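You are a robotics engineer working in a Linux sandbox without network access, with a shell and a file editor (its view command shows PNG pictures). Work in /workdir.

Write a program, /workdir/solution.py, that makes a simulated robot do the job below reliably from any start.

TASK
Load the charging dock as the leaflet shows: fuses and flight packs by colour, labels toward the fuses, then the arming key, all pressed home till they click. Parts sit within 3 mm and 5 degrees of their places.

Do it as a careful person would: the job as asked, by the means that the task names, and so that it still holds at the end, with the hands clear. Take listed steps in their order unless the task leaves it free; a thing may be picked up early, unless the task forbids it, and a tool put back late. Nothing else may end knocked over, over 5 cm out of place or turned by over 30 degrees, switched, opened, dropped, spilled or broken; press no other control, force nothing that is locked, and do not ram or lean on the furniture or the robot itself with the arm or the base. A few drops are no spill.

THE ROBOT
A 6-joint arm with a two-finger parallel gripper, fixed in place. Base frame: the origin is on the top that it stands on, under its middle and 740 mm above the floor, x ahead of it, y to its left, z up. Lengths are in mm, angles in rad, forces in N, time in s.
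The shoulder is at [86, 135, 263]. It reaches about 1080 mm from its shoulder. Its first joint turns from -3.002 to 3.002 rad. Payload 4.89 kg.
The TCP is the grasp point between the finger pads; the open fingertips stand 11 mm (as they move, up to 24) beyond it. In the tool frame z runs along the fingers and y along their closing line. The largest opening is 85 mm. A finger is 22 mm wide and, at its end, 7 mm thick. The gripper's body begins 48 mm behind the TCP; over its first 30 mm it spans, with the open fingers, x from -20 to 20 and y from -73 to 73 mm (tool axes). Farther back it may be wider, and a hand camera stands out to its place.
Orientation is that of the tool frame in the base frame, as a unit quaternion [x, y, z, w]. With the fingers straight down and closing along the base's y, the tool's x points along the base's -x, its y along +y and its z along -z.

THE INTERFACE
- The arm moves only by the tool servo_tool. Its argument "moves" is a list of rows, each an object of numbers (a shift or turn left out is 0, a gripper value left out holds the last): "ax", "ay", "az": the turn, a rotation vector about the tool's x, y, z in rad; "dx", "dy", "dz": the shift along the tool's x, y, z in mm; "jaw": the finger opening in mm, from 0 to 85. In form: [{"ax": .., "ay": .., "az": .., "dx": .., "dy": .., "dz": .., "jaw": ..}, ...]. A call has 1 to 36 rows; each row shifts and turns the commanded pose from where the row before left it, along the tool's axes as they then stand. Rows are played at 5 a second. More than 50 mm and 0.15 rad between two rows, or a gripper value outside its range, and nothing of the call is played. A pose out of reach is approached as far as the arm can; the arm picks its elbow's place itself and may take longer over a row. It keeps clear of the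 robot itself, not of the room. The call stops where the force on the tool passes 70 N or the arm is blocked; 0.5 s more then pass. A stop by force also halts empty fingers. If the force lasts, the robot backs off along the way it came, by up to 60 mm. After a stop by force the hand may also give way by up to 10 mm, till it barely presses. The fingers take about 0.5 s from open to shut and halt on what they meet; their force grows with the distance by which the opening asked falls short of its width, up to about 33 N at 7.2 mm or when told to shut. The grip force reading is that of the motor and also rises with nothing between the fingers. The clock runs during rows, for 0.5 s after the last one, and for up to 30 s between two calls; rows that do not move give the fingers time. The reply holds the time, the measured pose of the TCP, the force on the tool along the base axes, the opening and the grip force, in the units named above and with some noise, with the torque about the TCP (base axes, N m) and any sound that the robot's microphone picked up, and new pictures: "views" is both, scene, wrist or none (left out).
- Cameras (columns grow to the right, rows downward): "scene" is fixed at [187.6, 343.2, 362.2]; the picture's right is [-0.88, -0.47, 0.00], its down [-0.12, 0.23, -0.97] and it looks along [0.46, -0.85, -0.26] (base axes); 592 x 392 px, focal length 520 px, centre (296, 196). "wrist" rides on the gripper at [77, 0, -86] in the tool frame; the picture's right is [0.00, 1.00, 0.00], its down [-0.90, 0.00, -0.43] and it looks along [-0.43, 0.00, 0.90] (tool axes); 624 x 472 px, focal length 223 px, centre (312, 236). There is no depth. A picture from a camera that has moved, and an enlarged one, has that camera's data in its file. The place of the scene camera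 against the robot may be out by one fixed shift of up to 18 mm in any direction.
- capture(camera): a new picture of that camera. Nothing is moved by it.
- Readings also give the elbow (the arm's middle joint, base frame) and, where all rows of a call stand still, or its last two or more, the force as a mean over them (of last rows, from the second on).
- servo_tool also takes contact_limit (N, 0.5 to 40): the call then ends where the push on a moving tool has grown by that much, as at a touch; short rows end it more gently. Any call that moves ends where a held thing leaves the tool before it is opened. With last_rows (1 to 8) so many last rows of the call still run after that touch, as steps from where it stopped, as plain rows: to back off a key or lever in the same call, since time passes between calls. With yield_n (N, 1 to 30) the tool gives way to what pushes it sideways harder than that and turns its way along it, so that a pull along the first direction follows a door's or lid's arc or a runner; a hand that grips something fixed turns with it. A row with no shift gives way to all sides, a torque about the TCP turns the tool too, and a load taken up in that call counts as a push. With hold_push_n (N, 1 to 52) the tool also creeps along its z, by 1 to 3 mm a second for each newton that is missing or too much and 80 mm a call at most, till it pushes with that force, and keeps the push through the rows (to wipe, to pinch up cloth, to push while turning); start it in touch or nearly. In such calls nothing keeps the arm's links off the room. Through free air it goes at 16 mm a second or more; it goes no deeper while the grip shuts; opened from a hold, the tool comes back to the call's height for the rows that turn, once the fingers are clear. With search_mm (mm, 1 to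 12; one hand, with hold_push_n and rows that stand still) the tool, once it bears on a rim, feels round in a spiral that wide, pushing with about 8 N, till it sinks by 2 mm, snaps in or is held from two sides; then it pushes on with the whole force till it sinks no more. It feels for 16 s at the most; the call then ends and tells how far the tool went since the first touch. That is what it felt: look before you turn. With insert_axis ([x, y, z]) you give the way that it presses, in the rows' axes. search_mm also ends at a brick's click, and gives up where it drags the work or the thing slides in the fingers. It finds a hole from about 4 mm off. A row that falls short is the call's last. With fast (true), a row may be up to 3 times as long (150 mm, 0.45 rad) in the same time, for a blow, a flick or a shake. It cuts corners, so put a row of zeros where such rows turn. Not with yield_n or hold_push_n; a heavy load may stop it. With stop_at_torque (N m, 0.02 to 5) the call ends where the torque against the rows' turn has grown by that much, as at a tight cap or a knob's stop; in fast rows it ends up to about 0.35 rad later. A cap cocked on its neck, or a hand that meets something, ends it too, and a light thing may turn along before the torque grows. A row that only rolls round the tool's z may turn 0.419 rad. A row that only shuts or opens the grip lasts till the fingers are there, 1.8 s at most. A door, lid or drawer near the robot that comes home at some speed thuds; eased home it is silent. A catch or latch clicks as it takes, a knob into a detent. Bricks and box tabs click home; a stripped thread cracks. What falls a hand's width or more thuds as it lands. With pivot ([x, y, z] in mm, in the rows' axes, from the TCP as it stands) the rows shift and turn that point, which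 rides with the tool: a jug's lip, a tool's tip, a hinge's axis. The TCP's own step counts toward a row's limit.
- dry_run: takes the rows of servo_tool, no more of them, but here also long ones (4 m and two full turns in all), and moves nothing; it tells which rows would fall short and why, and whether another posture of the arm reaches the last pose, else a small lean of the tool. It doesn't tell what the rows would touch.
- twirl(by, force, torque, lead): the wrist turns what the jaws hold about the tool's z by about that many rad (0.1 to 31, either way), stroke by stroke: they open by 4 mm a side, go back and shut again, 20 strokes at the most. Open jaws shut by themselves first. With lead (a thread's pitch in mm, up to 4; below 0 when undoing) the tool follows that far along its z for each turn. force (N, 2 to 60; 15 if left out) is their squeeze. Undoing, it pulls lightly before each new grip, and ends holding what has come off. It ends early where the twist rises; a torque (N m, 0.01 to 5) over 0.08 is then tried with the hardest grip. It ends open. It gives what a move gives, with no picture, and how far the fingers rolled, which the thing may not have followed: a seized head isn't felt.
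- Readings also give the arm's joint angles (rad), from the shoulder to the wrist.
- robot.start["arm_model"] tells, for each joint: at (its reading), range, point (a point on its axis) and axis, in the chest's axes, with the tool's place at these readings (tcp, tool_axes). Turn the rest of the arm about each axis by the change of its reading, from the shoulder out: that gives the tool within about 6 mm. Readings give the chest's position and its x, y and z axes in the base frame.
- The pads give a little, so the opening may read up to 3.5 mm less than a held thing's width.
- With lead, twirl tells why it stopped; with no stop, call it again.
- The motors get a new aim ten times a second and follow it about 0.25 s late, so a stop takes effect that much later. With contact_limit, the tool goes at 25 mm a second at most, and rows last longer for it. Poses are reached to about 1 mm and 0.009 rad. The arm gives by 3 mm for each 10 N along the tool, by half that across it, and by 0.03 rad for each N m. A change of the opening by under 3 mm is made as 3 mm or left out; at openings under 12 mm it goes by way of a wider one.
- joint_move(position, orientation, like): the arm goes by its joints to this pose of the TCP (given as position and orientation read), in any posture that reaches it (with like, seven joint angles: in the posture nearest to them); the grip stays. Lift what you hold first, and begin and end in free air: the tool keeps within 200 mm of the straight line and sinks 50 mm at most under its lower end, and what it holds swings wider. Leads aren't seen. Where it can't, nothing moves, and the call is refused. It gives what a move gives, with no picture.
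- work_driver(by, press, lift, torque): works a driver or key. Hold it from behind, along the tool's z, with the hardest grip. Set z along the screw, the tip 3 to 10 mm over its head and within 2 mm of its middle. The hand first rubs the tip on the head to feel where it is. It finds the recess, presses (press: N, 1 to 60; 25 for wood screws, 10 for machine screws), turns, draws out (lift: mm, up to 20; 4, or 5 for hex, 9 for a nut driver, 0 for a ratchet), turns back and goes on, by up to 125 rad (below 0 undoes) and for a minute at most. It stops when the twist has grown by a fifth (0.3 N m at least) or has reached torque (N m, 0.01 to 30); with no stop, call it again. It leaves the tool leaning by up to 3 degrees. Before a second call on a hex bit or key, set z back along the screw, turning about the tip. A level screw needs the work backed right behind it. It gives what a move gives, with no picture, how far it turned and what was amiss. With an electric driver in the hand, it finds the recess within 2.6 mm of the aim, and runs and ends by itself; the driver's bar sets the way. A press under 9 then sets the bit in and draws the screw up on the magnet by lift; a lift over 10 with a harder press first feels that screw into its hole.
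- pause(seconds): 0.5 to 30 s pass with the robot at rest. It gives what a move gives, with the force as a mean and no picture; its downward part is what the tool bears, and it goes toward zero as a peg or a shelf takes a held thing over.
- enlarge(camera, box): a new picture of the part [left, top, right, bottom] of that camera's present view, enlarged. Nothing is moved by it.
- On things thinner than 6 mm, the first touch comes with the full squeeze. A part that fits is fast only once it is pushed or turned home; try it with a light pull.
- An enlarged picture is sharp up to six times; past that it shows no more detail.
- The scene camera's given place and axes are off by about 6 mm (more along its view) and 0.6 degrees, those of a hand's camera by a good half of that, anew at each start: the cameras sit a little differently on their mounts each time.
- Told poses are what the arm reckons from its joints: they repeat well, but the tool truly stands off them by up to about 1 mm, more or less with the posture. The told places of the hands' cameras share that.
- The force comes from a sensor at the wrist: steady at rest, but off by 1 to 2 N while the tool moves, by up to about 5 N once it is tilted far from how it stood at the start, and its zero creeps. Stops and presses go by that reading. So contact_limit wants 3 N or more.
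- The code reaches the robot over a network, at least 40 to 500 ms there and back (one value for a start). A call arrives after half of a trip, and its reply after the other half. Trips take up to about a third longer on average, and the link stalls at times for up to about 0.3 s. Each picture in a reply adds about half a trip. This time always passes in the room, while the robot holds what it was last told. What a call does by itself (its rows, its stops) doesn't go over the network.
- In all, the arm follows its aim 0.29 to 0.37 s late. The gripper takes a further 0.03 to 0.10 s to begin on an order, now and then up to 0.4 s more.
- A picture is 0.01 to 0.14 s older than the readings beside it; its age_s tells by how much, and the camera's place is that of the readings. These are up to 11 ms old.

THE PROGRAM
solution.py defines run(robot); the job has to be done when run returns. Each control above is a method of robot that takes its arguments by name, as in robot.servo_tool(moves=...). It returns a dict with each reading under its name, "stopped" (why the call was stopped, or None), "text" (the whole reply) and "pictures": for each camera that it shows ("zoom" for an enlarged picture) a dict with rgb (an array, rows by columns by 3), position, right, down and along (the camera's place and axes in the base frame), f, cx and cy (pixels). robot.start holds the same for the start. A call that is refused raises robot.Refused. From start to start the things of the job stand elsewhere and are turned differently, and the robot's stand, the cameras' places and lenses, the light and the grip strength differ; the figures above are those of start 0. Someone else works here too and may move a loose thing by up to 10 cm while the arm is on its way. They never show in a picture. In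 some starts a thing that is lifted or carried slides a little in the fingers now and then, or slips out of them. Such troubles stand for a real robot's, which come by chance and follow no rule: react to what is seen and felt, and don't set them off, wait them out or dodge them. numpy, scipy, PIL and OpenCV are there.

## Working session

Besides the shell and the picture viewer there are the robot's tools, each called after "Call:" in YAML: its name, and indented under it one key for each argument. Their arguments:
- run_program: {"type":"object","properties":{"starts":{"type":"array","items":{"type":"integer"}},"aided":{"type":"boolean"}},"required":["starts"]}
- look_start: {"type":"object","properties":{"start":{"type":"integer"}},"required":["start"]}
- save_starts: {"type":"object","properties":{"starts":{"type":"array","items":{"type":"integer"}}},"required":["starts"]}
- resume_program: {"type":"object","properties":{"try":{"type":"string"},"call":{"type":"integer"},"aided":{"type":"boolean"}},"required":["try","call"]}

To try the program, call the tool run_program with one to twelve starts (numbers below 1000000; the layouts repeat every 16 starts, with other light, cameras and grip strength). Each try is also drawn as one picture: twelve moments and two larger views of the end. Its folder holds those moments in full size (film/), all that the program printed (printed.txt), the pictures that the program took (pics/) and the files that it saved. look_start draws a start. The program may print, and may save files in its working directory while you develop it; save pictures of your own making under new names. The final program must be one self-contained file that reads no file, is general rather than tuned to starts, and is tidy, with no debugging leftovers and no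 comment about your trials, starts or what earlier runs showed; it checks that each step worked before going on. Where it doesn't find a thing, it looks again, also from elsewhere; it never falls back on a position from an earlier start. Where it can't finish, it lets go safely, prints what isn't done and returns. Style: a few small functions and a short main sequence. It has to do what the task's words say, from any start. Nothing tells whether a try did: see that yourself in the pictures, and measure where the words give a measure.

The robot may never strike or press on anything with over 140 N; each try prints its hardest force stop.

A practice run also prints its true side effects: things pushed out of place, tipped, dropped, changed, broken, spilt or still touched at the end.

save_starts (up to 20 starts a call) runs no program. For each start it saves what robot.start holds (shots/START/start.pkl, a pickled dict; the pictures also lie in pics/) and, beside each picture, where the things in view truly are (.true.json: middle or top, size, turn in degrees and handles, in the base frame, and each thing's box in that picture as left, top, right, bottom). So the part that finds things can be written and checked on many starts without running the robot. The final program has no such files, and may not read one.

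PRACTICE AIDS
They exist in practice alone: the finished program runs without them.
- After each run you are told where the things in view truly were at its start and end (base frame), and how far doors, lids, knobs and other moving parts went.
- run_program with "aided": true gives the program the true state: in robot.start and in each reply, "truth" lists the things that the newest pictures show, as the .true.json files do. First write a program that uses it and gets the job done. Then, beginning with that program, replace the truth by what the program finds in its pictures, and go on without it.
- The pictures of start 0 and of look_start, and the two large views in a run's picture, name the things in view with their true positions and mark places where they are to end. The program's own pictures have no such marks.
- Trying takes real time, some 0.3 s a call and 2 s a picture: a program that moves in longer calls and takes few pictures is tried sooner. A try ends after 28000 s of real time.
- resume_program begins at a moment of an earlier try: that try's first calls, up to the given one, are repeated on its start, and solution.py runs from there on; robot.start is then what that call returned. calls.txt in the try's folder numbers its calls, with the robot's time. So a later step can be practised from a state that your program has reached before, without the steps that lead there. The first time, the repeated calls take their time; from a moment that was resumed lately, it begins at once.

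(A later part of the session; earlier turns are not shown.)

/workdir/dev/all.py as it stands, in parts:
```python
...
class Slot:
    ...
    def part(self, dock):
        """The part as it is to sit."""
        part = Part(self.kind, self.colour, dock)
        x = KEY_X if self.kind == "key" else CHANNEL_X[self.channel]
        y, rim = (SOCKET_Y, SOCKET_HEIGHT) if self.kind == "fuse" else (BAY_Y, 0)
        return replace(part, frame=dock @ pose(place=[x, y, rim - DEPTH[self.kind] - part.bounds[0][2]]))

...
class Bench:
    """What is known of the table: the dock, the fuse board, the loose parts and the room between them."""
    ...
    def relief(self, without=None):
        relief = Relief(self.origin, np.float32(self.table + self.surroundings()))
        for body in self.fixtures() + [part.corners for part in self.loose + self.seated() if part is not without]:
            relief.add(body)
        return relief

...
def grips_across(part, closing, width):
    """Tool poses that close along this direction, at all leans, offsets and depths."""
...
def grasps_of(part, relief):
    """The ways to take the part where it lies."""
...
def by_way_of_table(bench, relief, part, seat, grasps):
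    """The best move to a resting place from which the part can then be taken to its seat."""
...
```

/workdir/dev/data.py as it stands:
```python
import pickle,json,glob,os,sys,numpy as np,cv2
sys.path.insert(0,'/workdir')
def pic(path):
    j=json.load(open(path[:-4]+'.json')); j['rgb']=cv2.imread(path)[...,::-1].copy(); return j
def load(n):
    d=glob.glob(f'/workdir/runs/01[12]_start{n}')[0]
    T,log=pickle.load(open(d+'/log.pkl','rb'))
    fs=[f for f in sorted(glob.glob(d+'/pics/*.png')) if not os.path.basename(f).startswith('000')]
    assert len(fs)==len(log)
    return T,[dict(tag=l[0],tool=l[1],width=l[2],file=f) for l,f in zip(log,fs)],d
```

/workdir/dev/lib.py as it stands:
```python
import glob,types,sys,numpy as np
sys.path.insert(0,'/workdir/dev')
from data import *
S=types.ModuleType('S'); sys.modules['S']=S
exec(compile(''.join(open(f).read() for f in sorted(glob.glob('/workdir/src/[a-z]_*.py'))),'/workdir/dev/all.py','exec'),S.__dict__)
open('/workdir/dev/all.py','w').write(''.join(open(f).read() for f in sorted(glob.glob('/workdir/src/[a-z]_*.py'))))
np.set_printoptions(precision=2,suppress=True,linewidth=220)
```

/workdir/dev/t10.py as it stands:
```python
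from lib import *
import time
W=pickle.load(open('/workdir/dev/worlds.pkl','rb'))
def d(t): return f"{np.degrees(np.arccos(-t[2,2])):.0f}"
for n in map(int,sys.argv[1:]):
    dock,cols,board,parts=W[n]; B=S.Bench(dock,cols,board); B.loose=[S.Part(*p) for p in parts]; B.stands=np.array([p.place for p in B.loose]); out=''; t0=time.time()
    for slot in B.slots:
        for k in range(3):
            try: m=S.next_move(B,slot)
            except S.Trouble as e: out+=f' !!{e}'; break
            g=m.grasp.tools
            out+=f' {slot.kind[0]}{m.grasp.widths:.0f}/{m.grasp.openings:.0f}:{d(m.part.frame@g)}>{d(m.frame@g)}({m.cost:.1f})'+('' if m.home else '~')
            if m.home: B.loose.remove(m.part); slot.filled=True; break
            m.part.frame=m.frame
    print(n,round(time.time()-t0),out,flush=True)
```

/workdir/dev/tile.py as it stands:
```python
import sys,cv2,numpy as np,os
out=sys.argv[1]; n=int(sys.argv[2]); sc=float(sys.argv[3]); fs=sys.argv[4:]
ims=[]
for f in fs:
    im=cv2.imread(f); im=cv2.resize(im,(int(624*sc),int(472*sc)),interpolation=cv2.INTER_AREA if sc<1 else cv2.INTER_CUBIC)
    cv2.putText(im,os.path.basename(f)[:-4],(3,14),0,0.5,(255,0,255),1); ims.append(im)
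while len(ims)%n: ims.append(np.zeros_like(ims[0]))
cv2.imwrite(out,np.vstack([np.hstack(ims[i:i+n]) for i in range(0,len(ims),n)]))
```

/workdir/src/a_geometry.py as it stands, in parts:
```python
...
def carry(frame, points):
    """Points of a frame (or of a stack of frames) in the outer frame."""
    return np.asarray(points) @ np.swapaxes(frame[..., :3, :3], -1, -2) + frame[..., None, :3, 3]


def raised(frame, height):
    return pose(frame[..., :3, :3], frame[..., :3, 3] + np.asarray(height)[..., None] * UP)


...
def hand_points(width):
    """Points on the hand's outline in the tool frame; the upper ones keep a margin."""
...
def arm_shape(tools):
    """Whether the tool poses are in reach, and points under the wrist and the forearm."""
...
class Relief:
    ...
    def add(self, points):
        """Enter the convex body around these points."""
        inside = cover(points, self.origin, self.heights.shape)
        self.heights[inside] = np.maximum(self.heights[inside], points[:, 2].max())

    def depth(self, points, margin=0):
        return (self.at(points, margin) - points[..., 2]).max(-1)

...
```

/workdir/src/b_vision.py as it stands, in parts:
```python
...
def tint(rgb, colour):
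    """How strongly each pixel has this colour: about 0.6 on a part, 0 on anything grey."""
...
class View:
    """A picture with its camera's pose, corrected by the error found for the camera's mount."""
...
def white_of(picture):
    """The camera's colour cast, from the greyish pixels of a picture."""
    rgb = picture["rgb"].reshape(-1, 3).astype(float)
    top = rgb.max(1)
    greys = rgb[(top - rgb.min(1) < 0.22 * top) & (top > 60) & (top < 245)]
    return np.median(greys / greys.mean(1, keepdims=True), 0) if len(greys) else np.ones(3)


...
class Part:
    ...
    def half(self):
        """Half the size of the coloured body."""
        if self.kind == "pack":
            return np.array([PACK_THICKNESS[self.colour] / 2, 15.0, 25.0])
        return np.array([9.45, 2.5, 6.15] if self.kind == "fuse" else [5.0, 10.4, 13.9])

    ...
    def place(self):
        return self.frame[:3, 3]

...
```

```bash
cd /workdir && sed -i 's/np.arccos(-t\[2,2\])/np.arccos(min(1,-t[2,2]))/' dev/t10.py && cat > dev/t11.py <<'E'
from lib import *
T,L,d=load(19); p=pic(L[0]['file']); w=S.white_of(p); v=S.View(p,w); print(w)
cv2.imwrite('/workdir/v/a.png',np.hstack([p['rgb'][...,::-1],cv2.cvtColor(np.uint8(255*v.tint('wood')),cv2.COLOR_GRAY2BGR)]))
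E
python3 dev/t11.py; (python3 dev/t10.py 17 18 19 20 21 22 23 > /tmp/a.txt & python3 dev/t10.py 24 25 26 27 28 29 30 31 > /tmp/b.txt; wait); cat /tmp/a.txt /tmp/b.txt
```

```text
[1.06 1.02 0.92]
17 33  f19/27:0>0(7.2)~ f19/27:60>30(5.0) f5/14:0>0(1.3) f19/27:0>0(7.5)~ f19/27:60>30(5.4) f19/27:55>35(5.5) f19/27:5>5(8.3)~ f19/27:55>35(5.5) f19/27:0>0(7.6)~ f19/27:60>30(5.4) p19/27:5>5(3.4) p15/23:5>5(4.4) p23/31:5>5(5.2) p15/23:5>5(5.3) p19/27:5>5(4.5) !!no yellow pack can be taken k10/18:10>10(3.7)
18 36  f19/27:0>0(7.9)~ f19/27:55>35(6.0) f19/27:55>35(6.3) f19/27:0>0(8.0)~ f19/27:60>30(5.4) f19/27:5>5(7.4)~ f19/27:60>30(5.4) f19/27:5>5(7.9)~ f19/27:60>30(5.4) !!no yellow fuse can be taken p30/38:0>0(2.5) p30/38:0>0(2.5) p30/38:0>0(2.4) p30/38:0>0(2.6) p30/38:0>0(2.6) p30/38:0>0(2.5) k21/29:0>0(2.9)
19 35  f19/27:50>40(6.8) f19/27:15>15(8.2)~ f19/27:55>35(5.8) f19/27:11>10(2.3) f19/27:10>10(10.3)~ f19/27:55>35(5.8) f19/27:0>0(8.2)~ f19/27:55>35(5.8) f19/27:15>15(8.1)~ f19/27:55>35(5.8) p19/27:20>20(4.2) p15/23:20>20(5.0) p30/38:0>0(8.3)~ p23/31:20>20(5.6) p15/23:20>20(6.0) p19/27:20>20(5.5) !!no yellow pack can be taken k21/29:15>15(8.9)~ k10/18:25>25(5.8)
20 31  f5/14:0>0(1.3) f19/27:5>5(7.8)~ f19/27:60>30(5.3) f19/27:5>5(7.5)~ f19/27:60>30(5.3) f19/23:0>0(8.1)~ f19/27:60>30(5.4) f19/27:55>35(5.5) f19/27:0>0(8.8)~ f19/27:60>30(5.3) p30/38:0>0(2.5) p30/38:0>0(2.5) p30/38:0>0(2.5) p30/38:0>0(2.6) p30/38:0>0(2.6) p30/38:0>0(2.6) k21/29:0>0(2.9)
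21 31  f19/27:20>20(8.0)~ f19/27:55>35(5.5) f19/27:30>30(9.0)~ f19/27:55>35(5.9) f19/27:0>0(9.3)~ f19/27:55>35(5.9) f19/27:40>40(9.4)~ f19/27:55>35(5.9) f19/27:25>5(9.0)~ f19/27:60>30(5.4) !!no yellow fuse can be taken p30/38:0>0(2.4) p30/38:0>0(2.5) p30/38:0>0(2.4) p30/38:0>0(2.6) p30/38:0>0(2.4) p30/38:0>0(2.4) k21/29:0>0(3.0)
22 28  f19/27:55>35(6.3) f19/27:45>45(6.3) f19/27:0>0(7.5)~ f19/27:60>30(5.3) f19/23:30>30(9.1)~ f19/27:60>30(5.4) f19/27:0>0(7.5)~ f19/27:60>30(5.4) f19/27:5>5(7.6)~ f19/27:60>30(5.3) p30/38:0>0(2.6) p30/38:0>0(2.4) p30/38:0>0(2.5) p30/38:0>0(2.6) p30/38:0>0(2.6) p30/38:0>0(2.6) k21/29:0>0(3.0)
23 34  f19/27:10>10(10.3)~ f19/27:55>35(5.8) f19/27:0>0(7.9)~ f19/27:55>35(5.8) f19/23:0>0(10.1)~ f19/27:55>35(5.9) f19/23:10>10(9.3)~ f19/27:55>35(5.9) f19/27:25>25(10.3)~ f19/27:55>35(5.8) !!no yellow fuse can be taken p19/27:10>10(3.7) p15/23:15>15(4.8) p23/31:15>15(5.4) p15/23:20>20(5.7) p30/38:0>0(8.7)~ p19/27:30>30(5.9) !!no yellow pack can be taken !!no green key can be taken
24 34  f19/27:50>40(6.0) f19/27:0>0(8.8)~ f19/27:45>45(6.6) f19/27:0>0(8.9)~ f19/27:45>45(6.6) f19/27:0>0(7.5)~ f19/27:60>30(5.4) f19/27:0>0(7.4)~ f19/27:60>30(5.3) f19/27:5>14(8.1)~ f19/27:60>30(5.4) p30/38:0>0(2.5) p30/38:0>0(2.4) p30/38:0>0(2.4) p30/38:0>0(2.5) p30/38:0>0(2.5) p30/38:0>0(2.5) k21/29:0>0(2.9)
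25 32  f19/23:45>45(7.4) f19/27:20>20(2.6) f19/27:20>20(2.6) f19/27:10>10(10.2)~ f19/27:55>35(5.9) f19/27:0>0(9.9)~ f19/27:55>35(5.7) f19/27:0>0(7.8)~ f19/27:55>35(5.8) p19/27:10>10(3.4) p30/38:25>25(3.7) p30/38:20>20(3.6) p30/38:10>10(2.7) p30/38:5>5(2.6) p30/38:0>0(2.6) !!no green key can be taken
26 33  f19/27:0>0(7.1)~ f19/27:60>30(5.0) f19/27:0>0(7.5)~ f19/27:60>30(5.4) f19/27:0>0(7.4)~ f19/27:60>30(5.4) f19/27:0>0(10.1)~ f19/27:55>35(5.9) f19/27:0>0(9.1)~ f19/27:60>30(5.4) f19/27:15>15(8.9)~ f19/27:60>30(5.4) p30/38:5>5(2.5) p30/38:0>0(2.5) p30/38:0>0(2.5) p30/38:0>0(2.5) p30/38:0>0(2.5) p30/38:0>0(2.5) k21/29:0>0(2.8)
27 35  f19/27:5>5(8.2)~ f19/27:55>35(5.9) f19/27:5>5(7.6)~ f19/27:55>35(5.5) f19/27:5>5(8.1)~ f19/27:55>35(5.9) f19/27:5>5(12.3)~ f19/27:55>35(5.4) f19/27:0>0(7.6)~ f19/27:55>35(5.5) f19/27:5>5(7.7)~ f19/27:60>30(5.4) p30/38:0>0(2.6) p30/38:0>0(2.6) p30/38:0>0(2.5) p30/38:0>0(2.6) p30/38:0>0(2.6) p30/38:0>0(2.5) k21/29:0>0(3.7)
28 35  f19/27:30>30(9.8)~ f19/27:55>35(6.0) f5/14:0>0(1.4) f5/14:0>0(1.4) f19/27:0>0(8.0)~ f19/27:60>30(5.3) f19/27:0>0(9.8)~ f19/27:55>35(5.4) !!no yellow fuse can be taken p30/38:0>0(2.4) p30/38:0>0(2.5) p30/38:0>0(2.5) p30/38:0>0(2.6) p30/38:0>0(2.5) p30/38:0>0(2.6) k21/29:0>0(3.0)
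29 31  f19/27:55>35(5.2) f19/27:0>0(7.4)~ f19/27:60>30(5.4) f5/14:0>0(1.3) f19/27:55>35(5.3) f19/27:0>0(7.4)~ f19/27:60>30(5.4) f19/27:0>0(7.5)~ f19/27:60>30(5.4) p30/38:0>0(2.6) p30/38:0>0(2.4) p30/38:0>0(2.6) p30/38:0>0(2.6) p30/38:0>0(2.6) p30/38:0>0(2.6) k21/29:0>0(3.0)
30 30  f19/27:0>0(1.4) f19/27:15>15(8.3)~ f19/27:55>35(5.7) f19/27:15>15(9.7)~ f19/27:50>40(6.4) f19/23:30>30(9.4)~ f19/27:55>35(5.7) f19/27:15>15(8.9)~ f19/27:45>45(6.8) f19/27:0>0(10.4)~ f19/27:50>40(6.4) p19/27:10>10(3.5) p15/23:10>10(4.5) p23/31:15>15(5.4) p15/23:20>20(5.9) p19/27:15>15(4.8) !!no yellow pack can be taken k10/18:20>20(5.2)
31 28  f19/27:45>45(6.7) f19/27:15>15(10.5)~ f19/27:55>35(5.9) f19/27:55>35(5.1) f19/23:20>20(11.3)~ f19/27:45>45(6.8) f19/27:35>35(8.7)~ f19/27:55>35(6.0) f19/23:0>0(9.4)~ f19/27:45>45(6.8) p30/38:10>10(2.8) p30/38:0>0(2.5) p30/38:0>0(2.4) p30/38:25>25(3.7) p19/27:30>30(5.8) p30/38:0>0(2.5) k21/29:0>0(2.9)
```

View /workdir/v/a.png

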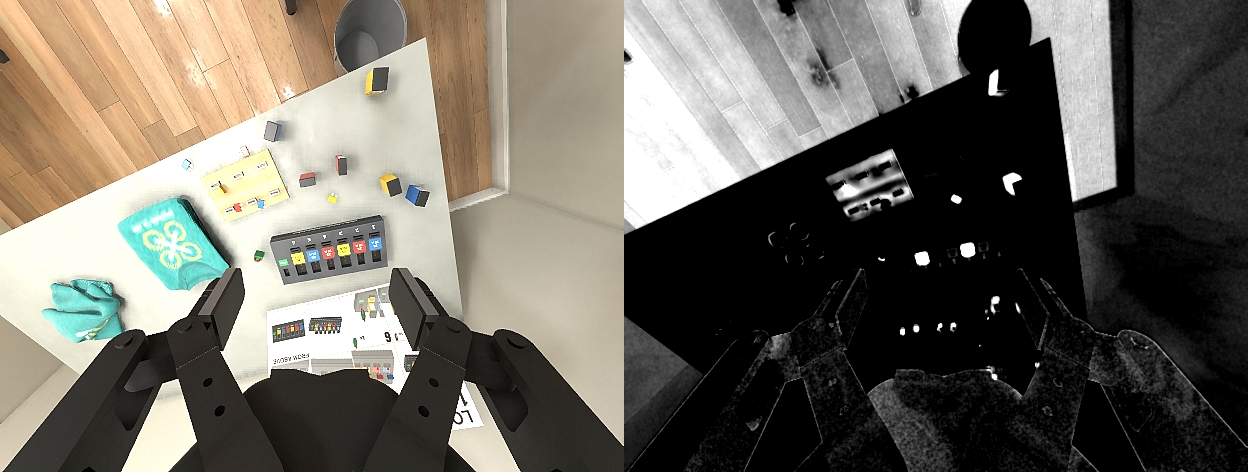

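```bash
cd /workdir && cat > dev/t12.py <<'E'
from lib import *
W=pickle.load(open('/workdir/dev/worlds.pkl','rb')); ims=[]
for n,col in ((16,'red'),(18,'yellow'),(21,'yellow'),(23,'yellow'),(28,'yellow')):
    dock,cols,board,parts=W[n]; B=S.Bench(dock,cols,board); B.loose=[S.Part(*p) for p in parts]; B.stands=np.array([p.place for p in B.loose])
    T,L,d=load(n)
    for p in B.loose:
        if p.kind=='fuse' and p.colour==col:
            r=B.relief(p); g=S.grasps_of(p,r); seat=[s for s in B.slots if s.colour==col and s.kind=='fuse'][-1].part(dock)
            m=S.by_way_of_table(B,r,p,seat,g)
            if np.isfinite(m.cost): continue
            print(n,p.place,'up',p.frame[2,:3],len(g.costs),g.costs[:3],g.widths[:3],m.cost, 'board',(p.place-board[:3,3])@board[:3,:3])
            i=np.argmin([np.linalg.norm(t['centre']-p.place) for t in T])
            ims.append(np.hstack([cv2.resize(cv2.imread(l['file']),(400,302)) for l in L if l['tag']==('part',i)]))
            c=np.int32(p.place[:2]-r.origin); h=B.relief().heights[c[1]-100:c[1]+100,c[0]-132:c[0]+132]-B.table
            ims[-1]=np.hstack([ims[-1],cv2.resize(cv2.applyColorMap(np.uint8(np.clip(np.sqrt(np.maximum(h,0))*30,0,255)),2),(400,302))[::-1]])
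cv2.imwrite('/workdir/v/a.png',np.vstack(ims))
for n,k in ((17,11),(19,11),(23,11),(30,11),(23,12),(25,12)):
    dock,cols,board,parts=W[n]; B=S.Bench(dock,cols,board); B.loose=[S.Part(*p) for p in parts]; B.stands=np.array([p.place for p in B.loose])
    for s in B.slots[:k]: s.filled=True
    seat=B.slots[k].part(dock); r=B.relief()
    out=[]
    for ax,w in ((0,2*seat.half[0]),(1,2*seat.half[1])):
      for sg in (1,-1):
        t,_=S.grips_across(seat,sg*seat.frame[:3,ax],w); t=t[14::30]
        re,links=S.arm_shape(t); re2=S.arm_shape(S.raised(t,100))[0]; hand=r.depth(S.carry(t,S.hand_points(w+5))); ln=r.depth(links)
        out.append(''.join('R' if not a else 'r' if not b else 'H' if h>-1.5 else 'L' if l>-1.5 else '.' for a,b,h,l in zip(re,re2,hand,ln)))
    print(n,k,np.linalg.norm(seat.place[:2]).round(),out)
E
python3 dev/t12.py
```

```text
16 [ 578.27 -289.45    6.57] up [0.41 0.91 0.01] 0 [] [] inf board [-69.29 -63.14  -1.32]
18 [542.96  54.97   5.72] up [-0.  0. -1.] 66 [4.67 4.67 4.67] [5. 5. 5.] inf board [-53.33  65.4   -2.13]
21 [687.14  91.39   4.25] up [-0.  0. -1.] 50 [4.69 4.69 4.8 ] [18.9 18.9  5. ] inf board [92.5   2.74 -2.3 ]
23 [ 854.11 -215.71  -55.6 ] up [-0.   -0.92 -0.4 ] 194 [2.05 2.14 2.23] [18.9 18.9 18.9] inf board [ 89.68 -44.04  -3.31]
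28 [ 310.61 -213.43    2.06] up [ 0. -1. -0.] 0 [] [] inf board [124.12 -78.81  -5.8 ]
28 [ 360.7  -417.09   21.42] up [0. 0. 1.] 2744 [1.31 1.32 1.32] [5. 5. 5.] inf board [-55.27  29.85  13.56]
17 11 584.0 ['HHHHHHHHHHHHHHHHHHHHHHHHH', 'HHHHHHHHHHHHHHHHHHHHHHHHH', 'RRRRRRRRRRRRRRRRRRRRRRRRR', 'RRRRRRRLLLLLLLLLLLLLLLLHH']
19 11 1064.0 ['RRRRRRRRRRRRRRRRRHHHHHHRR', 'HHHHHHHHRRRRRRRRRRRRRRRRR', 'RRRRRRRRRRRRRRRRRRRRRRRRR', 'RRRRRRRRRRRRRRRRRRRRRRRRR']
23 11 1085.0 ['RRRRRRRRRRRRRRRRRRRHHHHHH', 'HHHHHHRRRRRRRRRRRRRRRRRRR', 'RRRRRRRRRRRRRRRRRRRRRRRRR', 'RRRRRRRRRRRRRRRRRRRRRRRRR']
30 11 1045.0 ['RRRRRRRRRRRRRRRRHHHHHHHHH', 'HHHHHHHHHRRRRRRRRRRRRRRRR', 'RRRRRRRRRRRRRRRRRRRRRRRRR', 'RRRRRRRRRRRRRRRRRRRRRRRRR']
23 12 1102.0 ['RRRRRRRRRRRRRRRRRRRRR...L', 'L...RRRRRRRRRRRRRRRRRRRRR', 'RRRRRRRRRRRRRRRRRRRRRRRRR', 'RRRRRRRRRRRRRRRRRRRRRRRRR']
25 12 969.0 ['HHHH.....HHHHRRRRRRRRRRRR', 'RRRRRRRRRRRRHHHH......RRR', 'RRRRRRRRrr...........RRRR', 'RRRR...........rrRRRRRRRR']
```

View /workdir/v/a.png

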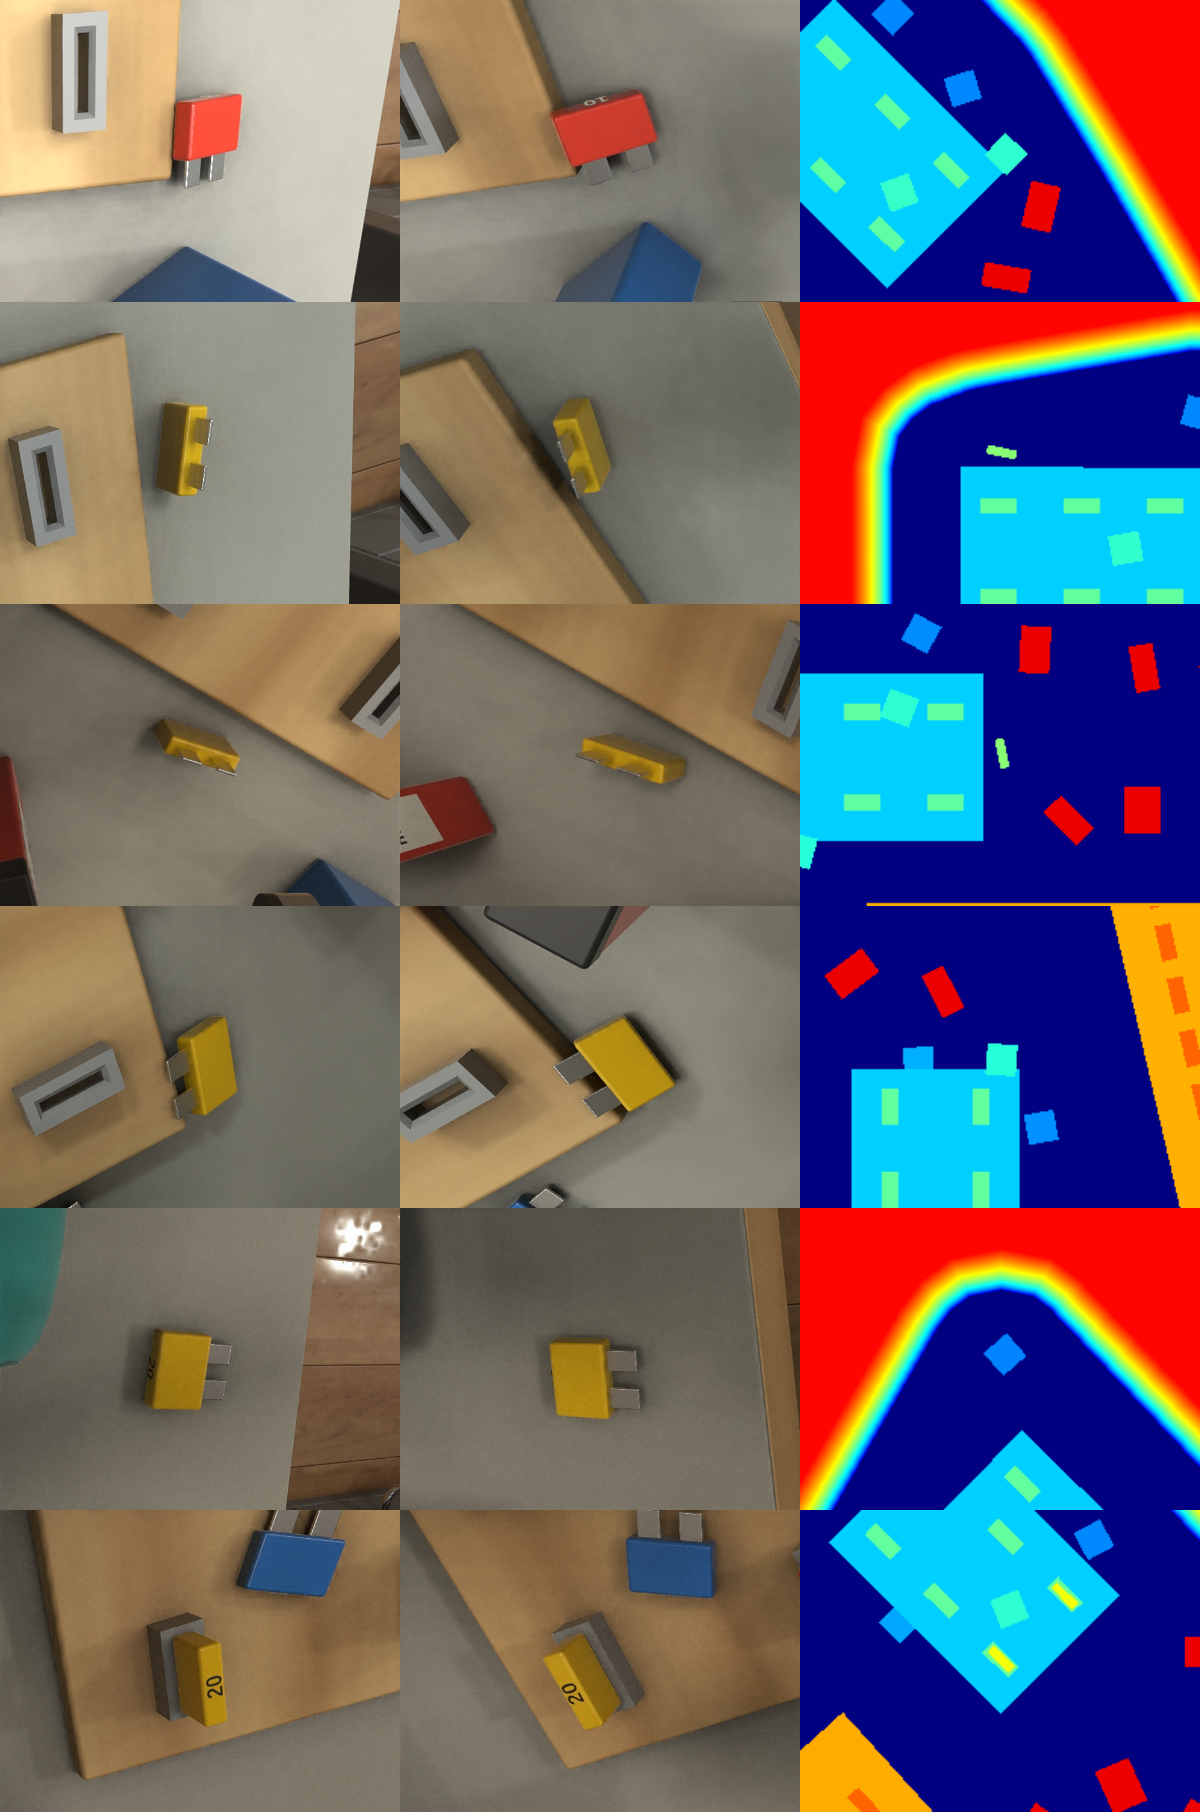

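```bash
cd /workdir && python3 - <<'E'
import json,glob,pickle,numpy as np
seen=set()
for n in range(16):
    T=[]
    for f in glob.glob(f'shots/{n}/pics/*.true.json'): T+=json.load(open(f))['things']
    d=[t for t in T if t['name']=='charging dock'][0]
    for t in T:
        if t['name'].split()[-1] not in('fuse','pack','key','dock') and (n,t['name']) not in seen:
            seen.add((n,t['name'])); y=np.radians(d['yaw']); R=np.array([[np.cos(y),-np.sin(y)],[np.sin(y),np.cos(y)]])
            print(n,t['name'],((np.array(t['centre'])-d['centre'])[:2]@R).round(),t['size'],t['yaw']-d['yaw'],t['tilt'],t['foot_top_z'])
s=pickle.load(open('shots/0/start.pkl','rb'))
print(s['arm_model'])
E
ls runs/004_start14/pics/*zoom.png | head -3; python3 dev/tile.py v/a.png 3 1 runs/003_start2/pics/00[1489]_zoom.png runs/004_start14/pics/00[12]_zoom.png
```

```text
1 dock leaflet [-37. 227.] [420.0, 193.0, 265.0] 2.0 0 [0.0, 265.0]
2 folded teal t-shirt [ 278. -173.] [189.0, 229.0, 21.0] -7.0 0 [18.0, 43.0]
4 folded teal t-shirt [ 343. -210.] [189.0, 229.0, 21.0] -15.0 0 [18.0, 43.0]
5 folded teal t-shirt [346. -85.] [189.0, 229.0, 21.0] 1.0 0 [18.0, 43.0]
6 folded teal t-shirt [-400.   76.] [189.0, 229.0, 21.0] -177.0 0 [18.0, 43.0]
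runs/004_start14/pics/001_zoom.png
runs/004_start14/pics/002_zoom.png
runs/004_start14/pics/003_zoom.pngTraceback (most recent call last):
  File "<stdin>", line 10, in <module>
KeyError: 'size'
```

View /workdir/v/a.png

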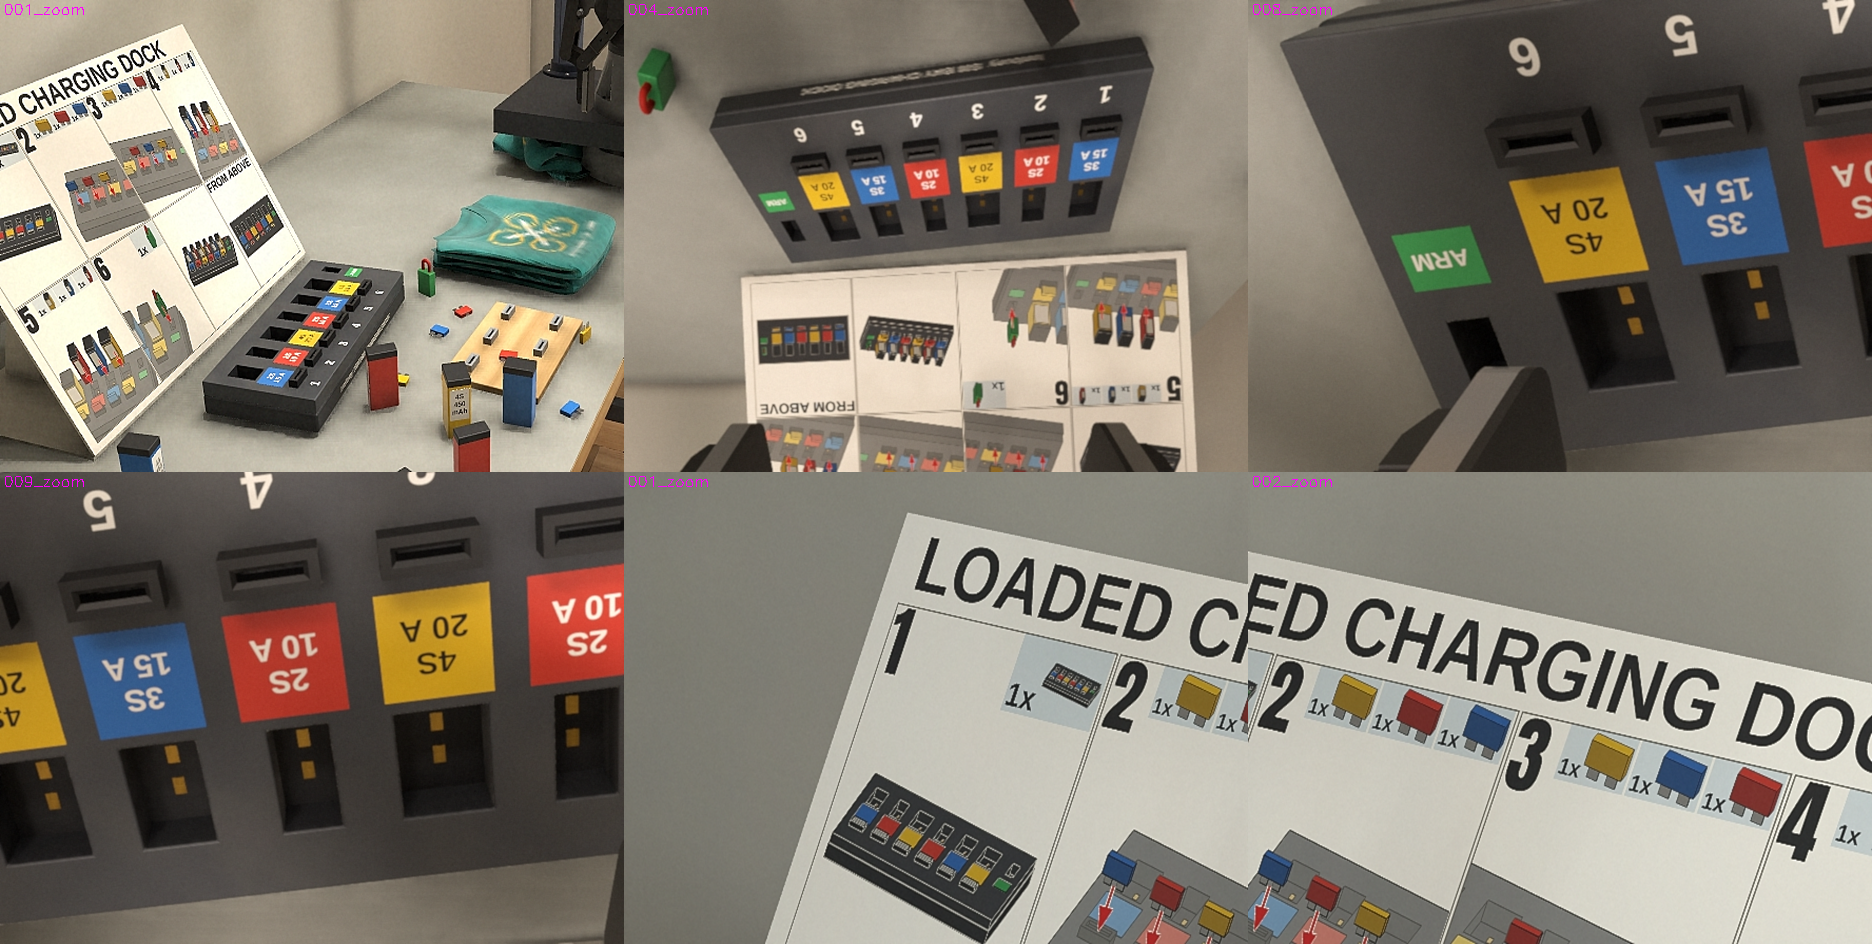

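```bash
cd /workdir && python3 - <<'E'
import json,glob,pickle,numpy as np,sys
sys.path.insert(0,'dev')
from data import *
np.set_printoptions(precision=1,suppress=True)
for n in range(16):
    T=list(load(n+16)[0])
    for f in glob.glob(f'shots/{n}/pics/*.true.json'): T+=json.load(open(f))['things']
    d=[t for t in T if t['name']=='charging dock'][0]
    y=np.radians(d['yaw']); R=np.array([[np.cos(y),-np.sin(y)],[np.sin(y),np.cos(y)]]); out=''
    for name in sorted({t['name'] for t in T if t['name'].split()[-1] not in('fuse','pack','key','dock')}):
        t=[t for t in T if t['name']==name][0]
        if 'leaf' in name:
            a=np.radians(t['yaw']); Q=np.array([[np.cos(a),-np.sin(a)],[np.sin(a),np.cos(a)]])
            c=(np.array(t['centre'][:2])+np.array([[-210,-96.5],[210,-96.5],[-210,96.5],[210,96.5]])@Q.T-d['centre'][:2])@R
            out+=f" leaflet {c.round().tolist()}"
        else: out+=f" {name} {((np.array(t.get('centre',t.get('top')))-d['centre'])[:2]@R).round()} {t.get('foot_top_z')}"
    print(n,out)
s=pickle.load(open('shots/0/start.pkl','rb'))
print(s['arm_model'])
E
```

```text
0  leaflet [[-120.0, 149.0], [296.0, 90.0], [-93.0, 340.0], [323.0, 281.0]] folded teal t-shirt [ 348. -148.] [18.0, 43.0]
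1  leaflet [[-244.0, 124.0], [176.0, 138.0], [-251.0, 317.0], [169.0, 331.0]] folded teal t-shirt [ 321. -109.] [18.0, 43.0]
2  leaflet [[-215.0, 128.0], [204.0, 106.0], [-205.0, 320.0], [214.0, 298.0]] folded teal t-shirt [ 278. -172.] [18.0, 43.0]
3 
4  folded teal t-shirt [ 343. -210.] [18.0, 43.0]
5  folded teal t-shirt [346. -85.] [18.0, 43.0]
6  folded teal t-shirt [-400.   76.] [18.0, 43.0]
7  duster [-389. -701.] None
8  folded teal t-shirt [ 331. -155.] [18.0, 43.0]
9  duster [190. 752.] None
10  folded teal t-shirt [-356.  121.] [18.0, 43.0]
11  leaflet [[-127.0, 114.0], [290.0, 165.0], [-150.0, 306.0], [267.0, 357.0]] folded teal t-shirt [ 361. -110.] [18.0, 43.0]
12  leaflet [[-68.0, 80.0], [339.0, 182.0], [-115.0, 268.0], [293.0, 369.0]] folded teal t-shirt [ 351. -103.] [18.0, 43.0]
13  leaflet [[-205.0, 173.0], [206.0, 86.0], [-165.0, 362.0], [246.0, 275.0]] folded teal t-shirt [ 295. -169.] [18.0, 43.0]
14  spare clockwise propeller [-448. -697.] [4.0, 10.0]
15  folded teal t-shirt [ 313. -138.] [18.0, 43.0]
{'at': [-0.19076, 0.2433, 0.0, 1.81165, 2.05443, 1.57167, -0.19146], 'range': [[-2.96706, 2.96706], [-1.65806, 1.95477], [0.0, 0.0], [0.03491, 2.86234], [-1.15192, 4.76475], [-2.96706, 2.96706], [-3.05433, 3.05433]], 'point': [[60.0, 0.0, 0.0], [86.2, 135.5, 0.0], [86.2, 135.5, 0.0], [161.9, -12.5, 412.5], [502.5, -78.3, 230.0], [526.6, 46.4, 230.0], [624.7, 27.4, 130.0]], 'axis': [[0.0, 0.0, 1.0], [0.1895, 0.9819, 0.0], [0.0, 0.0, 0.0], [0.1895, 0.9819, 0.0], [-0.1895, -0.9819, 0.0], [-0.9819, 0.1895, 0.0005], [-0.0007, -0.0007, -1.0]], 'slides': [False, False, False, False, False, False, False], 'tcp': [624.6, 27.3, -12.1], 'tool_axes': [[-1.0, -0.0008, 0.0007], [-0.0008, 1.0, -0.0007], [-0.0007, -0.0007, -1.0]]}
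```

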